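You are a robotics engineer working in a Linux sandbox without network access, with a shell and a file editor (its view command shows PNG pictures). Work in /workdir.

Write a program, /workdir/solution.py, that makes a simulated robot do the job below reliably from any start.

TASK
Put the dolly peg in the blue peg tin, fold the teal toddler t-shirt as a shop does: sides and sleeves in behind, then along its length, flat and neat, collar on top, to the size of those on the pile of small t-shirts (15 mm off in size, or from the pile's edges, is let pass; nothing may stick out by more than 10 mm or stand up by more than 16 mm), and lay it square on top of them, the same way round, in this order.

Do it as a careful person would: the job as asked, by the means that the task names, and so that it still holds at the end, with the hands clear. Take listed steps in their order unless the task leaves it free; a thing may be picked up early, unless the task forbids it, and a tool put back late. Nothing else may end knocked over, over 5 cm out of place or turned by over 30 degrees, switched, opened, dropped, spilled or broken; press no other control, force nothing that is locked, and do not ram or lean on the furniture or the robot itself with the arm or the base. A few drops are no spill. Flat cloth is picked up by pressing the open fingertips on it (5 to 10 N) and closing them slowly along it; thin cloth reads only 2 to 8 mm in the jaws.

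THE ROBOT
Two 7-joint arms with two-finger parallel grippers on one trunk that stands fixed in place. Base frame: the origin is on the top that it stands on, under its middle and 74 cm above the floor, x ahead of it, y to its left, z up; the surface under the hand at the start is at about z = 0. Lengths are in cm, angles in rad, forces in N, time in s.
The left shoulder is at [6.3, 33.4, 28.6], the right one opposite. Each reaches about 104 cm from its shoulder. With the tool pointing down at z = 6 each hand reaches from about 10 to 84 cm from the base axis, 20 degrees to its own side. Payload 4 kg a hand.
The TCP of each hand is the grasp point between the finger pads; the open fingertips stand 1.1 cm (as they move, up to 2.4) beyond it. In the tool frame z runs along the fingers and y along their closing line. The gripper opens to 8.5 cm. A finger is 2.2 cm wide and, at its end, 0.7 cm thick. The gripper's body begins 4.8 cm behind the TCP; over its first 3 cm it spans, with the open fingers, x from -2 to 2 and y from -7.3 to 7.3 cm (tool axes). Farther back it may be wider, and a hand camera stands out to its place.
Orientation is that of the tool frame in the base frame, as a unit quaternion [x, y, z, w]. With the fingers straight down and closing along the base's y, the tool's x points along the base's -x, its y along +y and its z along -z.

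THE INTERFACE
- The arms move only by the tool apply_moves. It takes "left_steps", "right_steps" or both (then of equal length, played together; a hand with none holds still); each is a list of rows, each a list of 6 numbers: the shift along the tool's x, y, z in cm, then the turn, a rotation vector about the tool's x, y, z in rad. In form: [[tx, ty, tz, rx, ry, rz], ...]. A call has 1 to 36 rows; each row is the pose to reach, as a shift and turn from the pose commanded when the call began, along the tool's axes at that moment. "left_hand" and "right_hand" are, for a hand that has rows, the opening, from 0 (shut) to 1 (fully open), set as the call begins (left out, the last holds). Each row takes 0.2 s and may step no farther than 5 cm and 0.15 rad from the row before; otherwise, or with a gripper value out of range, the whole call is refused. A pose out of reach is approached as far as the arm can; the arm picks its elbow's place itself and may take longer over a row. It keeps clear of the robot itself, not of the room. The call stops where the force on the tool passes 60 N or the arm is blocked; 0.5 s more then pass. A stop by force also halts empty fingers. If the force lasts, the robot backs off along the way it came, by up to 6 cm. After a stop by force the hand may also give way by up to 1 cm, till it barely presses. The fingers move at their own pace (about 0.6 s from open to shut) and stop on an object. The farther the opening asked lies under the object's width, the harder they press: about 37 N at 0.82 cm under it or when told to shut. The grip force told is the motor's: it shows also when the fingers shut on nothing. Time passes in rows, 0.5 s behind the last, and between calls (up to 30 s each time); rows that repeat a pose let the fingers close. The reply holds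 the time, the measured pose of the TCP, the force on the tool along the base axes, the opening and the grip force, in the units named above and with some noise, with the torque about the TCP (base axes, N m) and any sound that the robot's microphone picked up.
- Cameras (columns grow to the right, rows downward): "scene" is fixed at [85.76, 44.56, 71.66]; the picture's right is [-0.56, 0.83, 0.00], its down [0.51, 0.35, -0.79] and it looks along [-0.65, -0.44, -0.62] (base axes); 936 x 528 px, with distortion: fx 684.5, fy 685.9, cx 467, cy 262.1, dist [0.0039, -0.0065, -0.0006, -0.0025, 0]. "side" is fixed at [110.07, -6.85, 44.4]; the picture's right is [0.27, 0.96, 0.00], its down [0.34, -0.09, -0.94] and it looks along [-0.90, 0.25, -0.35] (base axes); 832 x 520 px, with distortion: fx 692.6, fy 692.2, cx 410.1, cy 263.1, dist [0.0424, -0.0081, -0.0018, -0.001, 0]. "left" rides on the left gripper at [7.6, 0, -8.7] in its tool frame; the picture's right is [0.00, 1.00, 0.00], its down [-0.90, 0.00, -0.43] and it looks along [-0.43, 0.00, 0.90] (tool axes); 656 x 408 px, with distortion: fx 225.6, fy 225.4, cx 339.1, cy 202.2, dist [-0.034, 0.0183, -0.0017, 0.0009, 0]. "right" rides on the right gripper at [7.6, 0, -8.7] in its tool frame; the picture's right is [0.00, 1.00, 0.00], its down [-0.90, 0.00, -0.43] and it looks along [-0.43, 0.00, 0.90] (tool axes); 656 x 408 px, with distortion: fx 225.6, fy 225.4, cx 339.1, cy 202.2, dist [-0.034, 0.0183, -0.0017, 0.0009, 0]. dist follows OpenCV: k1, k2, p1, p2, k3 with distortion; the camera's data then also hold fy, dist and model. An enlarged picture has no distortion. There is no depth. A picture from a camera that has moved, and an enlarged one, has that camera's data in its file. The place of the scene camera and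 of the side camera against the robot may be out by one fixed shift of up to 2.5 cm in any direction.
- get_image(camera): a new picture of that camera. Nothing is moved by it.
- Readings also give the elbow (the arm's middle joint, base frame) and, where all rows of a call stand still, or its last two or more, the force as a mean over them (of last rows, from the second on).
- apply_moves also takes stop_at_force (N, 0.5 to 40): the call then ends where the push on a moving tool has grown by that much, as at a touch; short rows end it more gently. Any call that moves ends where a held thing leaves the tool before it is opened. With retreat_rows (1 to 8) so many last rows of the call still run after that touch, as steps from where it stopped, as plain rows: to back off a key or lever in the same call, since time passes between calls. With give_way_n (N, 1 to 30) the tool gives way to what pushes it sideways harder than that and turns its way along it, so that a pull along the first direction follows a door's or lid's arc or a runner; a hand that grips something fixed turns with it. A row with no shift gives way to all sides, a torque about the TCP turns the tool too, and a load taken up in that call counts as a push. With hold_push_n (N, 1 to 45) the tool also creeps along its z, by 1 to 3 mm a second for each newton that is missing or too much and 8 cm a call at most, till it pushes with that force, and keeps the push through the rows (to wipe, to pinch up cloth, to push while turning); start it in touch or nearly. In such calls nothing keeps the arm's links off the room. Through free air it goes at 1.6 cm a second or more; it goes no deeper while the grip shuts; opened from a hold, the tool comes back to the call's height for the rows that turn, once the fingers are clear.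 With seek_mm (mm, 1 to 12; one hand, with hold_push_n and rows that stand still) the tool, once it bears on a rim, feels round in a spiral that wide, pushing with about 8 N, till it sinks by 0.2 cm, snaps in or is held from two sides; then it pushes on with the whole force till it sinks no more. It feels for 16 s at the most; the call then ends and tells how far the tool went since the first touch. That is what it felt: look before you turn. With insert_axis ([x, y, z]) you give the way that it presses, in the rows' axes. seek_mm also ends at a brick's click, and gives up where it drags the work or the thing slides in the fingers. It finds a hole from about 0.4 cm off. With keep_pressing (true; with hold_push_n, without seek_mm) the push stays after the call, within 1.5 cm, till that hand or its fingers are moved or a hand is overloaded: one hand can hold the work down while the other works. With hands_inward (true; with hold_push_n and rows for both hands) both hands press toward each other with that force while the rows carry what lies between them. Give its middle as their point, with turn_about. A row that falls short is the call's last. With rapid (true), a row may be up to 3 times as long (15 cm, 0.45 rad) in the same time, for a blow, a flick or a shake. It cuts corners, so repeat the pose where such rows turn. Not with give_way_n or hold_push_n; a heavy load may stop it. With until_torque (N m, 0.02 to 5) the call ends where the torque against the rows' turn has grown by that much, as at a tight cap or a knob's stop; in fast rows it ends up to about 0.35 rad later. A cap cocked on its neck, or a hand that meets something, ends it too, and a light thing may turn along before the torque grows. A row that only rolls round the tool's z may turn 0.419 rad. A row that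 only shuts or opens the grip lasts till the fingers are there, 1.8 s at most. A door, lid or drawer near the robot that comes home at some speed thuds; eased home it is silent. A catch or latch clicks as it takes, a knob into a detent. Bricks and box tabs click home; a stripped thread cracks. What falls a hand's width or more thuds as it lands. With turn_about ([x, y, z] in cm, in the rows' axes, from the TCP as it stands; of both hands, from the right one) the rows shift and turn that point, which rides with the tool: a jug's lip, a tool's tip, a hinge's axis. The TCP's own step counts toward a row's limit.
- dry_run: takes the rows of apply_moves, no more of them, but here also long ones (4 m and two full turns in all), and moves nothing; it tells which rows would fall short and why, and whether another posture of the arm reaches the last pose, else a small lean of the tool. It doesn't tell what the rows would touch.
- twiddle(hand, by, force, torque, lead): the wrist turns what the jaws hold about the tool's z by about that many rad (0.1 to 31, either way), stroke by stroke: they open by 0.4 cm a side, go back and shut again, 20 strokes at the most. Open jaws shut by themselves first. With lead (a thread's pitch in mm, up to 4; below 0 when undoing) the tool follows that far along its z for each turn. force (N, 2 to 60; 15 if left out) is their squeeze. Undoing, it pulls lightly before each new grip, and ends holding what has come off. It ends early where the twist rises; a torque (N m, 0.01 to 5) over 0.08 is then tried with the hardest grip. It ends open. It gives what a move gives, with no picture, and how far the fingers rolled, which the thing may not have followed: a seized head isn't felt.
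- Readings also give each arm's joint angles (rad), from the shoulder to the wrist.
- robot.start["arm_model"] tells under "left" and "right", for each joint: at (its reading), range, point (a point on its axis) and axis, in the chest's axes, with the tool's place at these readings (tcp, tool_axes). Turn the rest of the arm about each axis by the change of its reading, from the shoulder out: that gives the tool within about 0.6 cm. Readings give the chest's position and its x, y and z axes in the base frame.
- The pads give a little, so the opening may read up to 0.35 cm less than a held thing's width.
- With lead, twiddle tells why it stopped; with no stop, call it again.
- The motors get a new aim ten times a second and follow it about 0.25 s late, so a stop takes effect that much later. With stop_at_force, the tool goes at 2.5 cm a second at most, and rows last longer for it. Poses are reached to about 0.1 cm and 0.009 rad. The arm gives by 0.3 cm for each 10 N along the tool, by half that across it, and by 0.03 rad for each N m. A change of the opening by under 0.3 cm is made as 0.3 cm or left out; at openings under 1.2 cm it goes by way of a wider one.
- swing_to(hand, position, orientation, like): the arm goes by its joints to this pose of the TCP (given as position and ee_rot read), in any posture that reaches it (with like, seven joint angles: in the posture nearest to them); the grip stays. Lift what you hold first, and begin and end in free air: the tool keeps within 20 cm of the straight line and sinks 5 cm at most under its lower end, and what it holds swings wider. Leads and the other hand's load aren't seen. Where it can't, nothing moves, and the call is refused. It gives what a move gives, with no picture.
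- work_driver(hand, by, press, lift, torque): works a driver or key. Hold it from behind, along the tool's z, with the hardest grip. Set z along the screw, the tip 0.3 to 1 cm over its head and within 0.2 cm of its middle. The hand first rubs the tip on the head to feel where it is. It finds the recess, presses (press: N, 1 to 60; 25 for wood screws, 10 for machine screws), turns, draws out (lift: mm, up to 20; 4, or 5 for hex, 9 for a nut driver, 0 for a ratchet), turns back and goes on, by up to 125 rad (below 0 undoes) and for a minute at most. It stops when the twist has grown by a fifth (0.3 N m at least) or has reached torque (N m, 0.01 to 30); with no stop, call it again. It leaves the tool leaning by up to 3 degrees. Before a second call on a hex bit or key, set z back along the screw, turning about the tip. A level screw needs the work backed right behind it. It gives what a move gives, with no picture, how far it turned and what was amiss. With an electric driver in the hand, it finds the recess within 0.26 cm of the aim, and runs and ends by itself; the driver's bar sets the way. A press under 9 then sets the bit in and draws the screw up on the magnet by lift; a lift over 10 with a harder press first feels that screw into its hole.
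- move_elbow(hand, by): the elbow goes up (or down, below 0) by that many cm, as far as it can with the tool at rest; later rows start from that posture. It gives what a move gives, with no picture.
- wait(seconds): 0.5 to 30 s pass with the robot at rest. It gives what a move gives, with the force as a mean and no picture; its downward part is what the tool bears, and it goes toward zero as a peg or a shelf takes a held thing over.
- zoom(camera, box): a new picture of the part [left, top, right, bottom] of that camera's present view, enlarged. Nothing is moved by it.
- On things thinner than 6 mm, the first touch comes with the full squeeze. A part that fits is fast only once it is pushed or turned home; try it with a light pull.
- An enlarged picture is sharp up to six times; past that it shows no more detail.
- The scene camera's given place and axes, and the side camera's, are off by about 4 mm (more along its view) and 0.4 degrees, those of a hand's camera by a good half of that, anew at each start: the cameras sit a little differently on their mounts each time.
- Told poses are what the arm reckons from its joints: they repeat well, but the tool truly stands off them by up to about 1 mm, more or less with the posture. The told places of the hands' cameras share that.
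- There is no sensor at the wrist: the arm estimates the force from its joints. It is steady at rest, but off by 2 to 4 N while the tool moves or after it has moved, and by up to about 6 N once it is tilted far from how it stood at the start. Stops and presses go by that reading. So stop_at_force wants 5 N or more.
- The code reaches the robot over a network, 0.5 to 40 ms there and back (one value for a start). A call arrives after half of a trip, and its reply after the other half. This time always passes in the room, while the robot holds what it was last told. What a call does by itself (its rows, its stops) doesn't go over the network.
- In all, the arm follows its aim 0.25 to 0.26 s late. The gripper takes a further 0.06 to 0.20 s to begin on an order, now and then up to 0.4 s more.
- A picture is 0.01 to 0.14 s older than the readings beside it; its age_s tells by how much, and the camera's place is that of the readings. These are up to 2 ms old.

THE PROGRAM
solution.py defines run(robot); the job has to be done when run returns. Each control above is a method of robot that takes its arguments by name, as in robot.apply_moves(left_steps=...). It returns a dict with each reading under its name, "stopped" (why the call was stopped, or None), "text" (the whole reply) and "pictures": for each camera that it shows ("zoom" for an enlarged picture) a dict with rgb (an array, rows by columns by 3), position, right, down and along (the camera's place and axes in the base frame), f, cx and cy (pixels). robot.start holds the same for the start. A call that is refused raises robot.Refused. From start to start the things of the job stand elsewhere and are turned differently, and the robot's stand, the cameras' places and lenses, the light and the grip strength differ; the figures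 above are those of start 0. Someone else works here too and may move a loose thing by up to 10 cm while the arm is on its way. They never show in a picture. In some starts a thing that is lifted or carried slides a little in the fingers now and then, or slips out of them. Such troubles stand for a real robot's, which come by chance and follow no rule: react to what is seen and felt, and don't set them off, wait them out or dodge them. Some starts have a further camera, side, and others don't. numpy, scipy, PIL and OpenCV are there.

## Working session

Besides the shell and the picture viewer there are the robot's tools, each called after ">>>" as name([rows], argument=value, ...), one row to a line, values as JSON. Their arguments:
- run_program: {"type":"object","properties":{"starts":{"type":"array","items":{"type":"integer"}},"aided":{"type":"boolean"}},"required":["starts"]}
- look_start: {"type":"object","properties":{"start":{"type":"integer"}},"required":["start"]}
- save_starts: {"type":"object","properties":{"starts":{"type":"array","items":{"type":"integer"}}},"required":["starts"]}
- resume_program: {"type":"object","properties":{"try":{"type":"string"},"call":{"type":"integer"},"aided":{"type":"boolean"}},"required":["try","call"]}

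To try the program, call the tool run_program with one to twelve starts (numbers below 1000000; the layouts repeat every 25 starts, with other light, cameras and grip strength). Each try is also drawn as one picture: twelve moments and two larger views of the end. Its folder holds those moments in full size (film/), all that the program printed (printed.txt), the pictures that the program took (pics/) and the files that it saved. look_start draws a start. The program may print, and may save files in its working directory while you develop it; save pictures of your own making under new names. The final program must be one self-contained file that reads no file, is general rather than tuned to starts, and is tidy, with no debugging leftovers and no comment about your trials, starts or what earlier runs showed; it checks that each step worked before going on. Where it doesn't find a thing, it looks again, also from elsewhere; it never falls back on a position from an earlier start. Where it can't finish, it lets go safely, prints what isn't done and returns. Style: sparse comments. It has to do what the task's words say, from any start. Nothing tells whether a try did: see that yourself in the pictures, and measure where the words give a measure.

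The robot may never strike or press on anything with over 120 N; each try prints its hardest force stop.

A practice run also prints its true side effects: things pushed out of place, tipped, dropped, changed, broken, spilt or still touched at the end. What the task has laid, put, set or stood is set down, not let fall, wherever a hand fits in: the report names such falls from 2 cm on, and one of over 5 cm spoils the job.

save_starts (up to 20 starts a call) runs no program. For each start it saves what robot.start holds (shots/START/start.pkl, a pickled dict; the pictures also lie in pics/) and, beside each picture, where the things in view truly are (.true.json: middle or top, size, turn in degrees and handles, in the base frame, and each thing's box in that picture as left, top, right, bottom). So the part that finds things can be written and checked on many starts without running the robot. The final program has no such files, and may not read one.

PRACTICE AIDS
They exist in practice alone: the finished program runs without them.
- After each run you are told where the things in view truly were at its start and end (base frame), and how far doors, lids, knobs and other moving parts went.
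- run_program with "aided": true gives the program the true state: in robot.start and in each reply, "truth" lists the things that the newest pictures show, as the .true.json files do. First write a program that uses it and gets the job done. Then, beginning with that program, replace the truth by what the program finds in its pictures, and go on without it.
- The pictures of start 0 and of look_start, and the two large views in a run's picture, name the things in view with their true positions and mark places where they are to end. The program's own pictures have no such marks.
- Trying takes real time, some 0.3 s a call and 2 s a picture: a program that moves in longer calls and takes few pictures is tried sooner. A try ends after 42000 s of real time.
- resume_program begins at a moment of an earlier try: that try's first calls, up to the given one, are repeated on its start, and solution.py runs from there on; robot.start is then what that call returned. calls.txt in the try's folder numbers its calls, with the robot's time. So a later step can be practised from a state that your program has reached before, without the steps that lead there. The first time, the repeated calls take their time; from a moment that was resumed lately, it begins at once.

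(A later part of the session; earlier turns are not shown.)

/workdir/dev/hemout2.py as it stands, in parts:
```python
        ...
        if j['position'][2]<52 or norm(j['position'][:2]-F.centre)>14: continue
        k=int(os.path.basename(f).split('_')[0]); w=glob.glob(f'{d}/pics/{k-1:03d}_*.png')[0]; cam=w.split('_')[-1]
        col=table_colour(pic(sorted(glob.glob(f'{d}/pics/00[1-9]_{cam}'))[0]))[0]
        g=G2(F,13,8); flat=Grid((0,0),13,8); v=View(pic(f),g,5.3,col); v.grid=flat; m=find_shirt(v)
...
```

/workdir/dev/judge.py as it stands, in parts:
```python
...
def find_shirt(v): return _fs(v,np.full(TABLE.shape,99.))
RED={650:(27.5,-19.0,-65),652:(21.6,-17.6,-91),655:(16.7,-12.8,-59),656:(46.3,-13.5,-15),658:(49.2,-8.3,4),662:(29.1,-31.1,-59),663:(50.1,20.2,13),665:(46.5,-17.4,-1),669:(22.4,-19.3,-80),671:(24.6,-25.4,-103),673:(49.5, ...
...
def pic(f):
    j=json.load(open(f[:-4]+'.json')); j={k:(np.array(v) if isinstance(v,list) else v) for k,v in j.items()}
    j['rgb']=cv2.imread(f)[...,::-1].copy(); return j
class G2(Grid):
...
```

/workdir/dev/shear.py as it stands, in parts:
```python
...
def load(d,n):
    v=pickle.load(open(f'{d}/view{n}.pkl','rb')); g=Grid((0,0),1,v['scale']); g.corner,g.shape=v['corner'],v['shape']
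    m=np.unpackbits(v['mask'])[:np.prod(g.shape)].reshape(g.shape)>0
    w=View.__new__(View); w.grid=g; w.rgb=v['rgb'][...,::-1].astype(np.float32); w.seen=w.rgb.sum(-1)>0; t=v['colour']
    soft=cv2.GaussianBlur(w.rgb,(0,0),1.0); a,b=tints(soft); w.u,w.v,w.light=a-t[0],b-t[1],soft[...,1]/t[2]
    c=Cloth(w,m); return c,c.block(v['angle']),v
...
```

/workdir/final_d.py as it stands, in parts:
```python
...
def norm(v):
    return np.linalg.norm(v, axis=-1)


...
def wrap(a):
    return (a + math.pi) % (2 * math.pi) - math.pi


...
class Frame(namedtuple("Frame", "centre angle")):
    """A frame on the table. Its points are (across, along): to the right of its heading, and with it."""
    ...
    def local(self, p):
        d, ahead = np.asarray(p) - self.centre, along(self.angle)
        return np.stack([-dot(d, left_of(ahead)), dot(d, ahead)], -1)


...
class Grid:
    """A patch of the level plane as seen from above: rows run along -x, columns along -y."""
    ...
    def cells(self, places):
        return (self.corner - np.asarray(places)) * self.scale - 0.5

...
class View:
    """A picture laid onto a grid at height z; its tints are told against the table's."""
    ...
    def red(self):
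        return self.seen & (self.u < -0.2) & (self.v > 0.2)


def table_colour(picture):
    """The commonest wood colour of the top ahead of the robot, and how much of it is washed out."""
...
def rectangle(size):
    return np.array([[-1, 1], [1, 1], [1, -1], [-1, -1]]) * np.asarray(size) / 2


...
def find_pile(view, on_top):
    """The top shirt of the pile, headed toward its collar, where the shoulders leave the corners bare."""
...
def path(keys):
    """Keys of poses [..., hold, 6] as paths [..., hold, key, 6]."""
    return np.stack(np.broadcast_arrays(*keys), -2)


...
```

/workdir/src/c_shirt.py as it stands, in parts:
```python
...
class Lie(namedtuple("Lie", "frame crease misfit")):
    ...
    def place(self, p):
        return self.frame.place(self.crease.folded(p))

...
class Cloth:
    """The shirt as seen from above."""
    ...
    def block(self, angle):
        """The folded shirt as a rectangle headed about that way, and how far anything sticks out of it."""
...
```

>>> run_program(starts=[727,729,734,737,738,739,742,743,745,749])

```text
start 727: the program ran to its end; ended at 597 s after 318 calls; force stops 0; side effects: none; picture: runs/050_start727/film.png
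truly, at the start (base frame, cm): dolly peg middle [44.8, -16.9, 0.8], turned -115.0 degrees; peg tin top [59.0, -24.9, 0.4], turned -72.0 degrees; teal toddler t-shirt middle [37.8, -0.4, 2.3], its own corners (two of the hem, then the upper outer ends) [[28.7, -0.1, 0.2], [34.0, -7.5, 1.5], [41.0, -10.3, 1.1], [36.9, 10.3, 0.1]], the middle of its top edge [47.4, -6.3, 1.5], 24% lying open; blue peg tin middle [59.0, -24.9, 1.8], turned -72.0 degrees; folded red t-shirt middle [21.6, -17.6, 3.0], turned -91.0 degrees; folded cream t-shirt middle [22.2, -18.3, 1.0], turned -93.0 degrees; green tape gun middle [37.9, 44.2, 2.9], turned 5.0 degrees
truly, at the end (base frame, cm): dolly peg middle [59.2, -25.2, 1.2], turned -73.0 degrees; peg tin top [59.0, -24.9, 0.4], turned -72.0 degrees; teal toddler t-shirt middle [19.8, -17.4, 5.1], its own corners (two of the hem, then the upper outer ends) [[27.9, -12.6, 4.8], [29.0, -22.1, 4.5], [20.5, -11.6, 5.0], [23.6, -19.4, 5.4]], the middle of its top edge [30.5, -18.8, 4.2], 29% lying open; blue peg tin middle [59.0, -24.9, 1.8], turned -72.0 degrees
truly, parts that move: brown carton right top flap turns from 90 (shut) to 0 (open) degrees: -0 at the start, -0 to -0 on the way, -0 at the end; brown carton back top flap turns from 90 (shut) to 0 (open) degrees: 0 at the start, 0 to 0 on the way, 0 at the end; brown carton back wall turns from 90 (shut) to 0 (open) degrees: 178 at the start, 178 to 178 on the way, 178 at the end; brown carton right bottom flap turns from 90 (shut) to 0 (open) degrees: -0 at the start, -0 to -0 on the way, -0 at the end; brown carton back bottom flap turns from 90 (shut) to 0 (open) degrees: 0 at the start, 0 to 0 on the way, 0 at the end
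The peg is in the tin. The t-shirt lies on the pile, 17.3 by 20.6 cm, within 1.1 cm of its edges.

start 729: the program ran to its end; ended at 968 s after 477 calls; force stops 0; side effects: none; picture: runs/050_start729/film.png
truly, at the start (base frame, cm): dolly peg middle [41.3, 8.3, 0.8], turned -19.0 degrees; peg tin top [51.6, 25.3, 0.4], turned -21.0 degrees; teal toddler t-shirt middle [20.9, 2.7, 2.3], its own corners (two of the hem, then the upper outer ends) [[22.0, -6.3, 0.2], [28.5, 0.1, 1.5], [30.2, 7.4, 1.1], [10.4, 0.1, 0.1]], the middle of its top edge [25.2, 13.1, 1.5], 24% lying open; blue peg tin middle [51.6, 25.3, 1.8], turned -21.0 degrees; folded red t-shirt middle [42.5, -12.1, 3.0], turned 12.0 degrees; folded cream t-shirt middle [42.7, -11.4, 1.0], turned 10.0 degrees
truly, at the end (base frame, cm): dolly peg middle [51.9, 25.0, 1.2], turned -21.0 degrees; peg tin top [51.6, 25.3, 0.4], turned -21.0 degrees; teal toddler t-shirt middle [42.9, -12.8, 5.1], its own corners (two of the hem, then the upper outer ends) [[37.5, -3.4, 4.9], [47.0, -4.3, 4.6], [38.8, -9.9, 5.5], [46.5, -10.3, 4.9]], the middle of its top edge [39.4, -3.4, 4.8], 28% lying open; blue peg tin middle [51.6, 25.3, 1.8], turned -21.0 degrees
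truly, parts that move: brown carton right top flap turns from 90 (shut) to 0 (open) degrees: -0 at the start, -0 to -0 on the way, -0 at the end; brown carton right wall turns from 90 (shut) to 0 (open) degrees: 2 at the start, 2 to 2 on the way, 2 at the end
The peg is in the tin. The t-shirt lies on the pile, 17.6 by 19.9 cm, within 0.5 cm of its edges.

start 734: the program ran to its end; ended at 916 s after 441 calls; force stops 0; side effects: none; picture: runs/050_start734/film.png
truly, at the start (base frame, cm): dolly peg middle [37.0, -20.4, 0.8], turned -100.0 degrees; peg tin top [54.0, -18.1, 0.4], turned 110.0 degrees; teal toddler t-shirt middle [21.4, 3.5, 2.3], its own corners (two of the hem, then the upper outer ends) [[12.8, 0.7, 0.2], [20.3, -4.5, 1.5], [27.8, -4.7, 1.1], [17.0, 13.3, 0.1]], the middle of its top edge [32.4, 1.2, 1.5], 24% lying open; blue peg tin middle [54.0, -18.1, 1.8], turned 110.0 degrees; folded red t-shirt middle [18.7, -15.8, 3.0], turned -79.0 degrees; folded cream t-shirt middle [19.4, -16.0, 1.0], turned -82.0 degrees
truly, at the end (base frame, cm): dolly peg middle [54.1, -17.8, 1.2], turned -70.0 degrees; peg tin top [54.0, -18.1, 0.4], turned 110.0 degrees; teal toddler t-shirt middle [16.5, -16.7, 5.1], its own corners (two of the hem, then the upper outer ends) [[23.0, -7.7, 4.5], [26.4, -21.0, 4.5], [17.1, -12.2, 4.6], [21.2, -16.6, 5.7]], the middle of its top edge [27.4, -16.7, 4.2], 31% lying open; blue peg tin middle [54.0, -18.1, 1.8], turned 110.0 degrees
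truly, parts that move: brown carton right top flap turns from 90 (shut) to 0 (open) degrees: -0 at the start, -0 to -0 on the way, -0 at the end; brown carton back top flap turns from 90 (shut) to 0 (open) degrees: 0 at the start, 0 to 0 on the way, 0 at the end; brown carton right wall turns from 90 (shut) to 0 (open) degrees: 2 at the start, 2 to 2 on the way, 2 at the end; brown carton back wall turns from 90 (shut) to 0 (open) degrees: 178 at the start, 178 to 178 on the way, 178 at the end; brown carton right bottom flap turns from 90 (shut) to 0 (open) degrees: -0 at the start, -0 to -0 on the way, -0 at the end; brown carton front top flap turns from 90 (shut) to 0 (open) degrees: 0 at the start, 0 to 0 on the way, 0 at the end; brown carton back bottom flap turns from 90 (shut) to 0 (open) degrees: 0 at the start, 0 to 0 on the way, 0 at the end
The peg is in the tin. The t-shirt lies on the pile, 18.4 by 20.9 cm, within 1.2 cm of its edges.

start 737: the program ran to its end; ended at 696 s after 332 calls; force stops 0; side effects: none; picture: runs/050_start737/film.png
truly, at the start (base frame, cm): dolly peg middle [47.3, -39.7, 0.8], turned -67.0 degrees; peg tin top [59.9, -29.5, 0.4], turned -115.0 degrees; teal toddler t-shirt middle [38.8, -4.7, 2.3], its own corners (two of the hem, then the upper outer ends) [[30.9, -9.2, 0.2], [39.3, -12.7, 1.5], [46.7, -11.5, 1.1], [32.5, 4.0, 0.1]], the middle of its top edge [50.1, -4.8, 1.5], 24% lying open; folded red t-shirt middle [29.1, -31.1, 3.0], turned -59.0 degrees; folded cream t-shirt middle [29.8, -31.5, 1.0], turned -61.0 degrees; blue peg tin middle [59.9, -29.5, 1.8], turned -115.0 degrees
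truly, at the end (base frame, cm): dolly peg middle [59.5, -29.9, 1.2], turned -115.0 degrees; peg tin top [59.9, -29.5, 0.4], turned -115.0 degrees; teal toddler t-shirt middle [28.1, -31.6, 5.2], its own corners (two of the hem, then the upper outer ends) [[34.8, -22.4, 5.0], [37.0, -31.2, 4.2], [28.4, -27.7, 5.2], [32.0, -34.7, 5.9]], the middle of its top edge [35.8, -25.7, 5.2], 28% lying open; brown carton back top flap middle [43.4, 56.5, 1.1], turned to 0.0 degrees (shut 90.0, open 0.0); brown carton right top flap middle [43.0, 53.0, 0.4], turned to -0.0 degrees (shut 90.0, open 0.0); brown carton back wall middle [34.5, 56.5, 1.1], turned to 178.0 degrees (shut 90.0, open 0.0); brown carton right wall middle [34.5, 53.0, 0.4], turned to 2.0 degrees (shut 90.0, open 0.0); green tape gun middle [37.9, 34.2, 2.9], turned 5.0 degrees; brown carton right bottom flap middle [26.0, 53.0, 0.4], turned to -0.0 degrees (shut 90.0, open 0.0); brown carton back bottom flap middle [25.6, 56.5, 1.1], turned to 0.0 degrees (shut 90.0, open 0.0); brown carton front top flap middle [43.4, 71.5, 0.2], turned to 0.0 degrees (shut 90.0, open 0.0); brown carton left top flap middle [43.0, 75.0, 0.8], turned to 0.0 degrees (shut 90.0, open 0.0); brown carton left wall middle [34.5, 75.0, 0.8], turned to 2.0 degrees (shut 90.0, open 0.0); brown carton left bottom flap middle [26.0, 75.0, 0.8], turned to 0.0 degrees (shut 90.0, open 0.0)
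truly, parts that move: brown carton back top flap turns from 90 (shut) to 0 (open) degrees: 0 at the start, 0 to 0 on the way, 0 at the end; brown carton right top flap turns from 90 (shut) to 0 (open) degrees: -0 at the start, -0 to -0 on the way, -0 at the end; brown carton back wall turns from 90 (shut) to 0 (open) degrees: 178 at the start, 178 to 178 on the way, 178 at the end; brown carton right wall turns from 90 (shut) to 0 (open) degrees: 2 at the start, 2 to 2 on the way, 2 at the end; brown carton right bottom flap turns from 90 (shut) to 0 (open) degrees: -0 at the start, -0 to -0 on the way, -0 at the end; brown carton back bottom flap turns from 90 (shut) to 0 (open) degrees: 0 at the start, 0 to 0 on the way, 0 at the end; brown carton front top flap turns from 90 (shut) to 0 (open) degrees: 0 at the start, 0 to 0 on the way, 0 at the end; brown carton left top flap turns from 90 (shut) to 0 (open) degrees: 0 at the start, 0 to 0 on the way, 0 at the end
The peg is in the tin. The t-shirt lies on the pile, 17.4 by 19.3 cm, within 0.6 cm of its edges.

start 738: the program ran to its end; ended at 525 s after 289 calls; force stops 0; side effects: none; picture: runs/050_start738/film.png
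truly, at the start (base frame, cm): dolly peg middle [41.9, 39.6, 0.8], turned 73.0 degrees; peg tin top [20.2, 53.4, 0.4], turned 77.0 degrees; teal toddler t-shirt middle [25.1, 13.1, 2.3], its own corners (two of the hem, then the upper outer ends) [[33.9, 11.1, 0.2], [30.2, 19.4, 1.5], [23.9, 23.5, 1.1], [23.8, 2.5, 0.1]], the middle of its top edge [16.9, 20.8, 1.5], 24% lying open; folded red t-shirt middle [50.1, 20.2, 3.0], turned 13.0 degrees; folded cream t-shirt middle [50.8, 20.3, 1.0], turned 10.0 degrees; blue peg tin middle [20.2, 53.4, 1.8], turned 77.0 degrees
truly, at the end (base frame, cm): dolly peg middle [20.2, 53.5, 1.2], turned 77.0 degrees; peg tin top [20.2, 53.4, 0.4], turned 77.0 degrees; teal toddler t-shirt middle [50.0, 19.6, 5.2], its own corners (two of the hem, then the upper outer ends) [[42.0, 27.4, 3.7], [51.3, 27.9, 4.8], [45.3, 22.2, 5.5], [51.8, 23.0, 6.2]], the middle of its top edge [48.3, 29.1, 4.2], 28% lying open
truly, parts that move: brown carton right bottom flap turns from 90 (shut) to 0 (open) degrees: -0 at the start, -0 to -0 on the way, -0 at the end; brown carton right wall turns from 90 (shut) to 0 (open) degrees: 2 at the start, 2 to 2 on the way, 2 at the end; brown carton back bottom flap turns from 90 (shut) to 0 (open) degrees: 0 at the start, 0 to 0 on the way, 0 at the end; brown carton back wall turns from 90 (shut) to 0 (open) degrees: 178 at the start, 178 to 178 on the way, 178 at the end; brown carton right top flap turns from 90 (shut) to 0 (open) degrees: -0 at the start, -0 to -0 on the way, -0 at the end; brown carton back top flap turns from 90 (shut) to 0 (open) degrees: 0 at the start, 0 to 0 on the way, 0 at the end
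The peg is in the tin. The t-shirt lies on the pile, 17.5 by 19.7 cm, within 0.7 cm of its edges.

start 739: the program ran to its end; ended at 2106 s after 961 calls; force stops 0; side effects: none; picture: runs/050_start739/film.png
truly, at the start (base frame, cm): dolly peg middle [42.7, -6.4, 0.8], turned -51.0 degrees; peg tin top [48.3, 6.8, 0.4], turned -13.0 degrees; teal toddler t-shirt middle [16.7, 5.7, 2.3], its own corners (two of the hem, then the upper outer ends) [[14.0, -3.1, 0.2], [22.6, 0.2, 1.5], [27.1, 6.2, 1.1], [6.1, 7.6, 0.1]], the middle of its top edge [24.9, 13.4, 1.5], 24% lying open; folded red t-shirt middle [29.3, -15.7, 3.0], turned -50.0 degrees; blue peg tin middle [48.3, 6.8, 1.8], turned -13.0 degrees; folded cream t-shirt middle [30.1, -15.9, 1.0], turned -52.0 degrees
truly, at the end (base frame, cm): dolly peg middle [47.9, 6.0, 1.2], turned -12.0 degrees; peg tin top [47.8, 6.2, 0.4], turned -12.0 degrees; teal toddler t-shirt middle [28.5, -17.0, 5.1], its own corners (two of the hem, then the upper outer ends) [[32.8, -6.4, 4.6], [37.8, -13.3, 4.8], [28.6, -14.1, 5.8], [32.3, -19.6, 5.3]], the middle of its top edge [35.0, -10.2, 4.9], 27% lying open
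truly, parts that move: brown carton right wall turns from 90 (shut) to 0 (open) degrees: 2 at the start, 2 to 2 on the way, 2 at the end; brown carton right bottom flap turns from 90 (shut) to 0 (open) degrees: -0 at the start, -0 to -0 on the way, -0 at the end; brown carton right top flap turns from 90 (shut) to 0 (open) degrees: -0 at the start, -0 to -0 on the way, -0 at the end; brown carton back top flap turns from 90 (shut) to 0 (open) degrees: 0 at the start, 0 to 0 on the way, 0 at the end; brown carton back wall turns from 90 (shut) to 0 (open) degrees: 178 at the start, 178 to 178 on the way, 178 at the end
The peg is in the tin. The t-shirt lies on the pile, 16.8 by 19.5 cm, within 1.0 cm of its edges.

start 742: the program ran to its end; ended at 3386 s after 1722 calls; force stops 0; side effects: none; picture: runs/050_start742/film.png
truly, at the start (base frame, cm): dolly peg middle [40.7, -11.6, 0.8], turned -38.0 degrees; peg tin top [40.7, 2.8, 0.4], turned 115.0 degrees; teal toddler t-shirt middle [15.0, 8.9, 2.3], its own corners (two of the hem, then the upper outer ends) [[11.1, 0.7, 0.2], [20.1, 2.6, 1.5], [25.4, 7.9, 1.1], [4.9, 12.4, 0.1]], the middle of its top edge [24.3, 15.3, 1.5], 24% lying open; blue peg tin middle [40.7, 2.8, 1.8], turned 115.0 degrees; folded red t-shirt middle [19.4, -14.5, 3.0], turned -59.0 degrees; folded cream t-shirt middle [20.1, -15.0, 1.0], turned -61.0 degrees
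truly, at the end (base frame, cm): dolly peg middle [40.8, 2.5, 1.2], turned -65.0 degrees; peg tin top [40.7, 2.7, 0.4], turned 116.0 degrees; teal toddler t-shirt middle [19.1, -16.3, 5.1], its own corners (two of the hem, then the upper outer ends) [[25.5, -10.7, 5.0], [29.6, -16.6, 4.5], [18.4, -9.1, 5.4], [23.4, -16.0, 5.1]], the middle of its top edge [29.0, -13.6, 4.2], 28% lying open
The peg is in the tin. The t-shirt lies on the pile, 16.7 by 20.1 cm, within 1.1 cm of its edges.

start 743: the program ran to its end; ended at 463 s after 245 calls; force stops 0; side effects: none; picture: runs/050_start743/film.png
truly, at the start (base frame, cm): dolly peg middle [42.1, -27.7, 0.8], turned -107.0 degrees; peg tin top [60.9, -19.9, 0.4], turned 65.0 degrees; teal toddler t-shirt middle [41.7, 5.1, 2.3], its own corners (two of the hem, then the upper outer ends) [[32.8, 3.5, 0.2], [39.5, -2.7, 1.5], [46.9, -4.0, 1.1], [38.7, 15.4, 0.1]], the middle of its top edge [52.3, 1.3, 1.5], 24% lying open; folded red t-shirt middle [25.2, -23.6, 3.0], turned -109.0 degrees; folded cream t-shirt middle [25.3, -24.5, 1.0], turned -111.0 degrees; blue peg tin middle [60.9, -19.9, 1.8], turned 65.0 degrees
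truly, at the end (base frame, cm): dolly peg middle [60.8, -20.2, 1.2], turned -115.0 degrees; peg tin top [60.9, -19.9, 0.4], turned 65.0 degrees; teal toddler t-shirt middle [24.5, -23.2, 5.2], its own corners (two of the hem, then the upper outer ends) [[35.2, -22.0, 4.5], [30.2, -31.1, 4.5], [29.8, -19.6, 5.2], [25.2, -26.9, 6.5]], the middle of its top edge [33.6, -27.0, 4.2], 28% lying open; folded red t-shirt middle [25.2, -23.6, 3.0], turned -109.0 degrees; folded cream t-shirt middle [25.3, -24.5, 1.0], turned -111.0 degrees; blue peg tin middle [60.9, -19.9, 1.8], turned 65.0 degrees
truly, parts that move: brown carton right top flap turns from 90 (shut) to 0 (open) degrees: -0 at the start, -0 to -0 on the way, -0 at the end; brown carton back top flap turns from 90 (shut) to 0 (open) degrees: 0 at the start, 0 to 0 on the way, 0 at the end; brown carton right wall turns from 90 (shut) to 0 (open) degrees: 2 at the start, 2 to 2 on the way, 2 at the end; brown carton back wall turns from 90 (shut) to 0 (open) degrees: 178 at the start, 178 to 178 on the way, 178 at the end; brown carton right bottom flap turns from 90 (shut) to 0 (open) degrees: -0 at the start, -0 to -0 on the way, -0 at the end; brown carton back bottom flap turns from 90 (shut) to 0 (open) degrees: 0 at the start, 0 to 0 on the way, 0 at the end; brown carton front top flap turns from 90 (shut) to 0 (open) degrees: 0 at the start, 0 to 0 on the way, 0 at the end; brown carton left top flap turns from 90 (shut) to 0 (open) degrees: 0 at the start, 0 to 0 on the way, 0 at the end
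The peg is in the tin. The t-shirt lies on the pile, 16.9 by 19.8 cm, within 0.9 cm of its edges.

start 745: the program ran to its end; ended at 1506 s after 732 calls; force stops 0; side effects: none; picture: runs/050_start745/film.png
truly, at the start (base frame, cm): dolly peg middle [48.1, 3.8, 0.8], turned 28.0 degrees; peg tin top [42.1, 18.6, 0.4], turned 180.0 degrees; teal toddler t-shirt middle [21.3, 2.5, 2.3], its own corners (two of the hem, then the upper outer ends) [[22.8, -6.4, 0.2], [29.0, 0.2, 1.5], [30.4, 7.6, 1.1], [11.0, -0.4, 0.1]], the middle of its top edge [25.3, 13.1, 1.5], 24% lying open; blue peg tin middle [42.1, 18.6, 1.8], turned 180.0 degrees; folded red t-shirt middle [41.7, -13.4, 3.0], turned 2.0 degrees; folded cream t-shirt middle [42.3, -12.7, 1.0], turned 0.0 degrees
truly, at the end (base frame, cm): dolly peg middle [42.9, 19.0, 1.2], turned -3.0 degrees; peg tin top [42.3, 18.9, 0.4], turned 177.0 degrees; teal toddler t-shirt middle [41.5, -14.4, 5.1], its own corners (two of the hem, then the upper outer ends) [[35.0, -4.6, 5.0], [44.9, -5.3, 5.2], [37.6, -11.7, 5.1], [44.6, -12.8, 5.8]], the middle of its top edge [41.8, -4.5, 4.4], 28% lying open; blue peg tin middle [42.3, 18.9, 1.8], turned 177.0 degrees
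truly, parts that move: brown carton right top flap turns from 90 (shut) to 0 (open) degrees: -0 at the start, -0 to -0 on the way, -0 at the end; brown carton back top flap turns from 90 (shut) to 0 (open) degrees: 0 at the start, 0 to 0 on the way, 0 at the end; brown carton right wall turns from 90 (shut) to 0 (open) degrees: 2 at the start, 2 to 2 on the way, 2 at the end
The peg is in the tin. The t-shirt lies on the pile, 17.6 by 19.6 cm, within 0.5 cm of its edges.

start 749: the program ran to its end; ended at 514 s after 255 calls; force stops 0; side effects: none; picture: runs/050_start749/film.png
truly, at the start (base frame, cm): dolly peg middle [46.0, -41.2, 0.8], turned -105.0 degrees; peg tin top [57.6, -29.2, 0.4], turned -126.0 degrees; teal toddler t-shirt middle [38.6, -4.1, 2.3], its own corners (two of the hem, then the upper outer ends) [[29.5, -3.7, 0.2], [34.8, -11.2, 1.5], [41.8, -14.0, 1.1], [37.8, 6.7, 0.1]], the middle of its top edge [48.1, -10.0, 1.5], 24% lying open; folded red t-shirt middle [28.3, -29.4, 3.0], turned -61.0 degrees; blue peg tin middle [57.6, -29.2, 1.8], turned -126.0 degrees; folded cream t-shirt middle [29.0, -29.6, 1.0], turned -64.0 degrees
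truly, at the end (base frame, cm): dolly peg middle [57.7, -29.2, 1.2], turned -126.0 degrees; peg tin top [57.6, -29.2, 0.4], turned -126.0 degrees; teal toddler t-shirt middle [27.5, -30.1, 5.2], its own corners (two of the hem, then the upper outer ends) [[33.6, -21.5, 5.0], [34.9, -30.7, 4.4], [29.9, -27.0, 5.4], [31.3, -29.8, 5.6]], the middle of its top edge [36.1, -24.7, 4.2], 29% lying open; brown carton back top flap middle [43.4, 56.5, 1.1], turned to 0.0 degrees (shut 90.0, open 0.0); brown carton right top flap middle [43.0, 53.0, 0.4], turned to -0.0 degrees (shut 90.0, open 0.0); brown carton back wall middle [34.5, 56.5, 1.1], turned to 178.0 degrees (shut 90.0, open 0.0); brown carton right wall middle [34.5, 53.0, 0.4], turned to 2.0 degrees (shut 90.0, open 0.0); green tape gun middle [37.9, 34.2, 2.9], turned 5.0 degrees; brown carton right bottom flap middle [26.0, 53.0, 0.4], turned to -0.0 degrees (shut 90.0, open 0.0); brown carton back bottom flap middle [25.6, 56.5, 1.1], turned to 0.0 degrees (shut 90.0, open 0.0); brown carton front top flap middle [43.4, 71.5, 0.2], turned to 0.0 degrees (shut 90.0, open 0.0); brown carton left top flap middle [43.0, 75.0, 0.8], turned to 0.0 degrees (shut 90.0, open 0.0); brown carton left wall middle [34.5, 75.0, 0.8], turned to 2.0 degrees (shut 90.0, open 0.0); brown carton left bottom flap middle [26.0, 75.0, 0.8], turned to 0.0 degrees (shut 90.0, open 0.0)
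truly, parts that move: brown carton back top flap turns from 90 (shut) to 0 (open) degrees: 0 at the start, 0 to 0 on the way, 0 at the end; brown carton right top flap turns from 90 (shut) to 0 (open) degrees: -0 at the start, -0 to -0 on the way, -0 at the end; brown carton back wall turns from 90 (shut) to 0 (open) degrees: 178 at the start, 178 to 178 on the way, 178 at the end; brown carton right wall turns from 90 (shut) to 0 (open) degrees: 2 at the start, 2 to 2 on the way, 2 at the end; brown carton right bottom flap turns from 90 (shut) to 0 (open) degrees: -0 at the start, -0 to -0 on the way, -0 at the end; brown carton back bottom flap turns from 90 (shut) to 0 (open) degrees: 0 at the start, 0 to 0 on the way, 0 at the end; brown carton front top flap turns from 90 (shut) to 0 (open) degrees: 0 at the start, 0 to 0 on the way, 0 at the end; brown carton left top flap turns from 90 (shut) to 0 (open) degrees: 0 at the start, 0 to 0 on the way, 0 at the end
The peg is in the tin. The t-shirt lies on the pile, 17.7 by 20.5 cm, within 0.5 cm of its edges.
```

```bash
cd /workdir && python3 - <<'E'
import json
R=json.load(open('dev/red.json'))
R.update({'727':[21.6,-17.6,-91],'729':[42.5,-12.1,12],'734':[18.7,-15.8,-79],'737':[29.1,-31.1,-59],'738':[50.1,20.2,13],'739':[29.3,-15.7,-50],'742':[19.4,-14.5,-59],'743':[25.2,-23.6,-109],'745':[41.7,-13.4,2],'749':[28.3,-29.4,-61]})
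json.dump(R,open('dev/red.json','w'))
E
python3 dev/judge.py 050; cmp solution.py final_d.py; cat dev/rejects.py | head -40
```

```text
727 size [17.4 20.7] turn 2.0 corners off max 1.3 ragged 0.3 widest 18.0 ledge 0.4 out 0.4 overhang L/R/foot/collar [ 0.2  0.   1.2 -0.2] top 6.6 median 6.0 stands up 0.6
729 size [17.5 20. ] turn 0.1 corners off max 0.4 ragged 0.3 widest 18.1 ledge -0.2 out 0.4 overhang L/R/foot/collar [ 0.   0.  -0.2  0.4] top 6.7 median 5.9 stands up 0.8
734 size [18.5 21. ] turn 1.9 corners off max 1.8 ragged 0.4 widest 19.2 ledge 0.3 out 0.5 overhang L/R/foot/collar [ 0.1  1.   1.6 -0.5] top 7.1 median 6.2 stands up 0.9
737 size [17.4 19.5] turn 1.1 corners off max 0.8 ragged 0.3 widest 17.9 ledge -0.2 out 0.3 overhang L/R/foot/collar [ 0.1 -0.3  0.3 -0.6] top 6.7 median 6.1 stands up 0.6
738 size [17.6 19.7] turn -0.6 corners off max 0.9 ragged 0.3 widest 18.2 ledge -0.2 out 0.1 overhang L/R/foot/collar [ 0.6 -0.5 -0.4  0.3] top 6.7 median 6.0 stands up 0.7
739 size [16.8 19.6] turn 1.8 corners off max 1.6 ragged 0.6 widest 17.8 ledge -0.2 out 0.3 overhang L/R/foot/collar [-0.5  0.4  0.9 -1.1] top 6.7 median 6.1 stands up 0.6
742 size [16.5 20.1] turn -4.5 corners off max 3.1 ragged 0.8 widest 17.9 ledge -0.2 out 0.1 overhang L/R/foot/collar [-2.2  2.   0.7 -0.1] top 6.7 median 6.1 stands up 0.6
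743 size [17.  19.9] turn -0.7 corners off max 0.9 ragged 0.3 widest 17.4 ledge -0.2 out 0.1 overhang L/R/foot/collar [-0.1 -0.5 -0.3  0.3] top 7.1 median 6.3 stands up 0.8
745 size [17.6 19.7] turn -1.4 corners off max 0.9 ragged 0.4 widest 18.1 ledge -0.2 out 0.0 overhang L/R/foot/collar [ 0.3 -0.2  0.3 -0.2] top 6.9 median 6.0 stands up 0.9
749 size [17.8 20.6] turn -0.5 corners off max 0.6 ragged 0.5 widest 18.5 ledge -0.2 out 0.3 overhang L/R/foot/collar [ 0.5 -0.   0.3  0.5] top 6.7 median 5.5 stands up 1.2
# rejects.py RUN starts : last look at each stacking
import sys,glob,json,re,os
src=open('/workdir/dev/judge.py').read(); exec(src[:src.index('run=sys.argv')])
run=sys.argv[1]; out=[]
for n in map(int,sys.argv[2].split(',')):
    d=f'/workdir/runs/{run}_start{n}'; x,y,a=RED[n]; F=Frame(np.array([x,y]),math.radians(a+90))
    zs=sorted(glob.glob(d+'/pics/*_zoom.png'),key=lambda f:int(os.path.basename(f).split('_')[0])); ims=[]; txt=[]
    def flush():
        if ims: print(n,'\n    '.join(txt if len(txt)<3 else [txt[0],f'({len(txt)-2} more) '+txt[-1]])); out.append(ims[-1])
        ims.clear(); txt.clear()
    for f in zs:
        j=json.load(open(f[:-4]+'.json'))
        if j['position'][2]<52: continue
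        if norm(j['position'][:2]-F.centre)>14: flush(); continue
        p=pic(f)
        g=G2(F,13,10); flat=Grid((0,0),13,10); v=View(p,g,5.3,(0,0,1)); rgb=v.rgb; rim=np.ones(g.shape,bool); rim[12:-12,12:-12]=False
        u_,v_=tints(rgb); wood=rim&v.seen&(v_<-0.1)
        if wood.sum()<100: continue
        v=View(p,g,5.3,(np.median(u_[wood]),np.median(v_[wood]),np.median(rgb[wood,1]))); v.grid=flat; m=find_shirt(v)
        if m is None or not 260<flat.area(m)<420 or v.red().sum()>6000: flush(); continue
        c=Cloth(v,m); b=c.block(0.0)
        im=np.clip(rgb*130/np.median(rgb[m,1]),0,255).astype(np.uint8)[...,::-1].copy()
        cv2.polylines(im,[np.round(flat.cells(Frame(np.zeros(2),0.).place(rectangle((18,19.9))))[:,::-1]).astype(np.int32)],True,(0,255,255),1)
        k=os.path.basename(f).split('_')[0]; cv2.putText(im,f'{n} {k}',(3,12),0,.45,(255,255,255),1); ims.append(im)
        o=Frame(np.zeros(2),0.).local(b.frame.centre)
        txt.append(f'{k}: ({o[0]:.1f},{o[1]:.1f},{math.degrees(b.frame.angle):.0f}d) w{b.size[0]:.1f}/{b.widest:.1f} l{b.size[1]:.1f} rag {b.ragged:.1f} ledge {c.ledge(b):.1f}')
    flush()
K=6
while len(out)%K: out.append(out[0]*0)
cv2.imwrite('/workdir/v/s.jpg',np.vstack([np.hstack(out[i:i+K]) for i in range(0,len(out),K)]),[1,90])
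```

View /workdir/v/s.jpg

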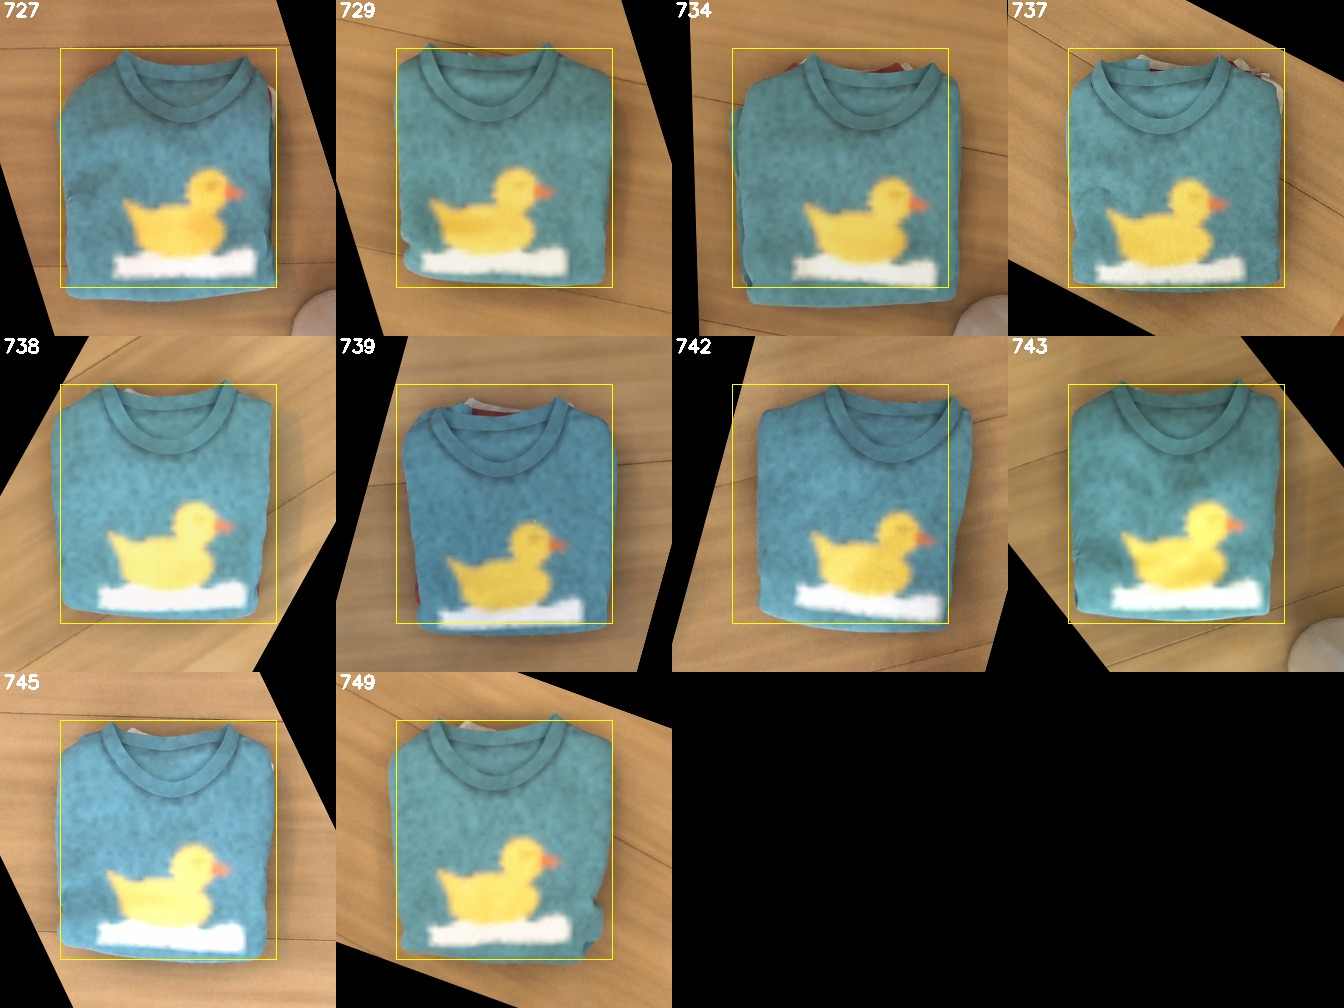

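```bash
cd /workdir && cat > dev/pilepos.py <<'E'
import sys,glob,json,re,os
src=open('/workdir/dev/judge.py').read(); exec(src[:src.index('run=sys.argv')])
run=sys.argv[1]; out=[]
for n in map(int,sys.argv[2].split(',')):
    d=f'/workdir/runs/{run}_start{n}'; x,y,a=RED[n]; F=Frame(np.array([x,y]),math.radians(a+90))
    zs=sorted(glob.glob(d+'/pics/*_zoom.png'),key=lambda f:int(os.path.basename(f).split('_')[0])); txt=[]; ims=[]; piles=[]
    O=Frame(np.zeros(2),0.)
    def draw(v,k,polys):
        im=np.clip(v.rgb,0,255).astype(np.uint8)[...,::-1].copy()
        for p,c in polys: cv2.polylines(im,[np.round(flat.cells(p)[:,::-1]).astype(np.int32)],True,c,1)
        cv2.putText(im,f'{n} {k}',(3,12),0,.45,(255,255,255),1); return im
    for f in zs:
        j=json.load(open(f[:-4]+'.json'))
        if not 40<j['position'][2]<50 or norm(j['position'][:2]-F.centre)>20: continue
        k=int(os.path.basename(f).split('_')[0]); w=glob.glob(f'{d}/pics/{k-1:03d}_*.png')[0]; cam=w.split('_')[-1]
        col=table_colour(pic(sorted(glob.glob(f'{d}/pics/00[1-9]_{cam}'))[0]))[0]
        g=G2(F,14,12); flat=Grid((0,0),14,12); v=View(pic(f),g,3.2,col); v.grid=flat
        t=find_pile(v,lambda p:True)
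        if not t: continue
        o=O.local(t.frame.centre); piles.append(t)
        txt.append(f'{k}: ({o[0]:.1f},{o[1]:.1f},{math.degrees(wrap(t.frame.angle)):.1f}d) {t.size.round(1)}')
        ims.append(draw(v,k,[(O.place(rectangle((18,19.9))),(0,255,255))]))
    v=View(pic(zs[-1]),g,5.3,col); v.grid=flat; m=find_shirt(v)
    now=Frame(piles[-1].frame.centre-piles[0].frame.centre,wrap(piles[-1].frame.angle-piles[0].frame.angle))
    s=''
    if m is not None:
        c=Cloth(v,m); b=c.block(0.0); e=now.local(c.edge); half=np.array([18,19.9])/2
        s=f"corners {np.abs(now.local(b.frame.place(rectangle(b.size)))-rectangle(2*half)).max():.1f} overhang {np.round([-e[:,0].min()-half[0],e[:,0].max()-half[0],-e[:,1].min()-half[1],e[:,1].max()-half[1]],1)}"
    print(n,' | '.join(txt),'\n     ',s)
    out.append(np.hstack([ims[0],ims[-1],draw(v,'end',[(now.place(rectangle((18,19.9))),(255,0,255))])]))
cv2.imwrite('/workdir/v/p.jpg',np.vstack(out[:4]),[1,90])
E
python3 dev/pilepos.py 050 734,739,742,727,729,737,738,743,745,749
```

```text
734 45: (0.1,-0.4,0.0d) [17.2 19. ] | 185: (0.2,-0.4,0.0d) [17.3 19. ] | 386: (0.2,-0.4,0.0d) [17.3 19. ] 
      corners 1.8 overhang [ 0.2  1.   1.6 -0.5]
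739 44: (0.2,-0.6,0.0d) [17.  18.7] | 623: (0.2,-0.6,0.0d) [17.  18.7] | 917: (0.3,-0.6,0.6d) [17.  18.7] 
      corners 1.5 overhang [-0.5  0.4  0.9 -1.1]
742 44: (0.3,-0.2,0.0d) [17.1 18.8] | 238: (0.3,-0.2,0.0d) [17.2 18.8] | 401: (0.3,-0.2,0.5d) [17.2 18.9] | 753: (0.3,-0.1,0.6d) [17.2 18.9] | 1057: (0.2,-0.1,0.5d) [17.2 19. ] | 1286: (1.5,-0.6,-1.7d) [17.2 19. ] | 1457: (1.6,-0.6,-1.6d) [17.2 18.9] | 1674: (1.5,-0.6,-2.2d) [17.2 19. ] 
      corners 1.4 overhang [-0.8  0.6  0.3  0.3]
727 44: (0.2,-0.3,-0.5d) [17.3 19.1] | 253: (0.3,-0.3,0.0d) [17.2 19.1] 
      corners 1.2 overhang [ 0.3 -0.1  1.1 -0.2]
729 44: (0.1,0.0,0.0d) [17.2 18.9] | 268: (0.1,0.1,-0.5d) [17.3 19. ] | 421: (0.0,0.0,0.0d) [17.3 19. ] 
      corners 0.5 overhang [-0.   0.1 -0.2  0.5]
737 44: (0.0,-0.5,0.5d) [17.1 19. ] | 268: (-0.0,-0.5,0.0d) [17.1 19. ] 
      corners 0.9 overhang [ 0.1 -0.2  0.4 -0.6]
738 44: (-0.3,-0.1,-0.5d) [17.1 19. ] | 192: (-0.2,-0.0,0.0d) [17.1 18.9] 
      corners 1.1 overhang [ 0.7 -0.4 -0.3  0.1]
743 44: (-0.1,0.2,0.0d) [17.2 19. ] | 184: (-0.0,0.2,0.0d) [17.2 19. ] 
      corners 1.0 overhang [-0.  -0.5 -0.3  0.3]
745 45: (-0.2,-0.2,0.0d) [17.2 18.9] | 396: (-0.2,-0.3,0.0d) [17.2 18.9] | 669: (-0.2,-0.3,0.0d) [17.1 18.8] 
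      corners 0.8 overhang [ 0.2 -0.2  0.2 -0.2]
749 44: (-0.1,-0.0,-0.6d) [17.2 19. ] | 193: (-0.1,-0.0,0.0d) [17.2 19.1] 
      corners 0.7 overhang [0.5 0.  0.3 0.5]
```

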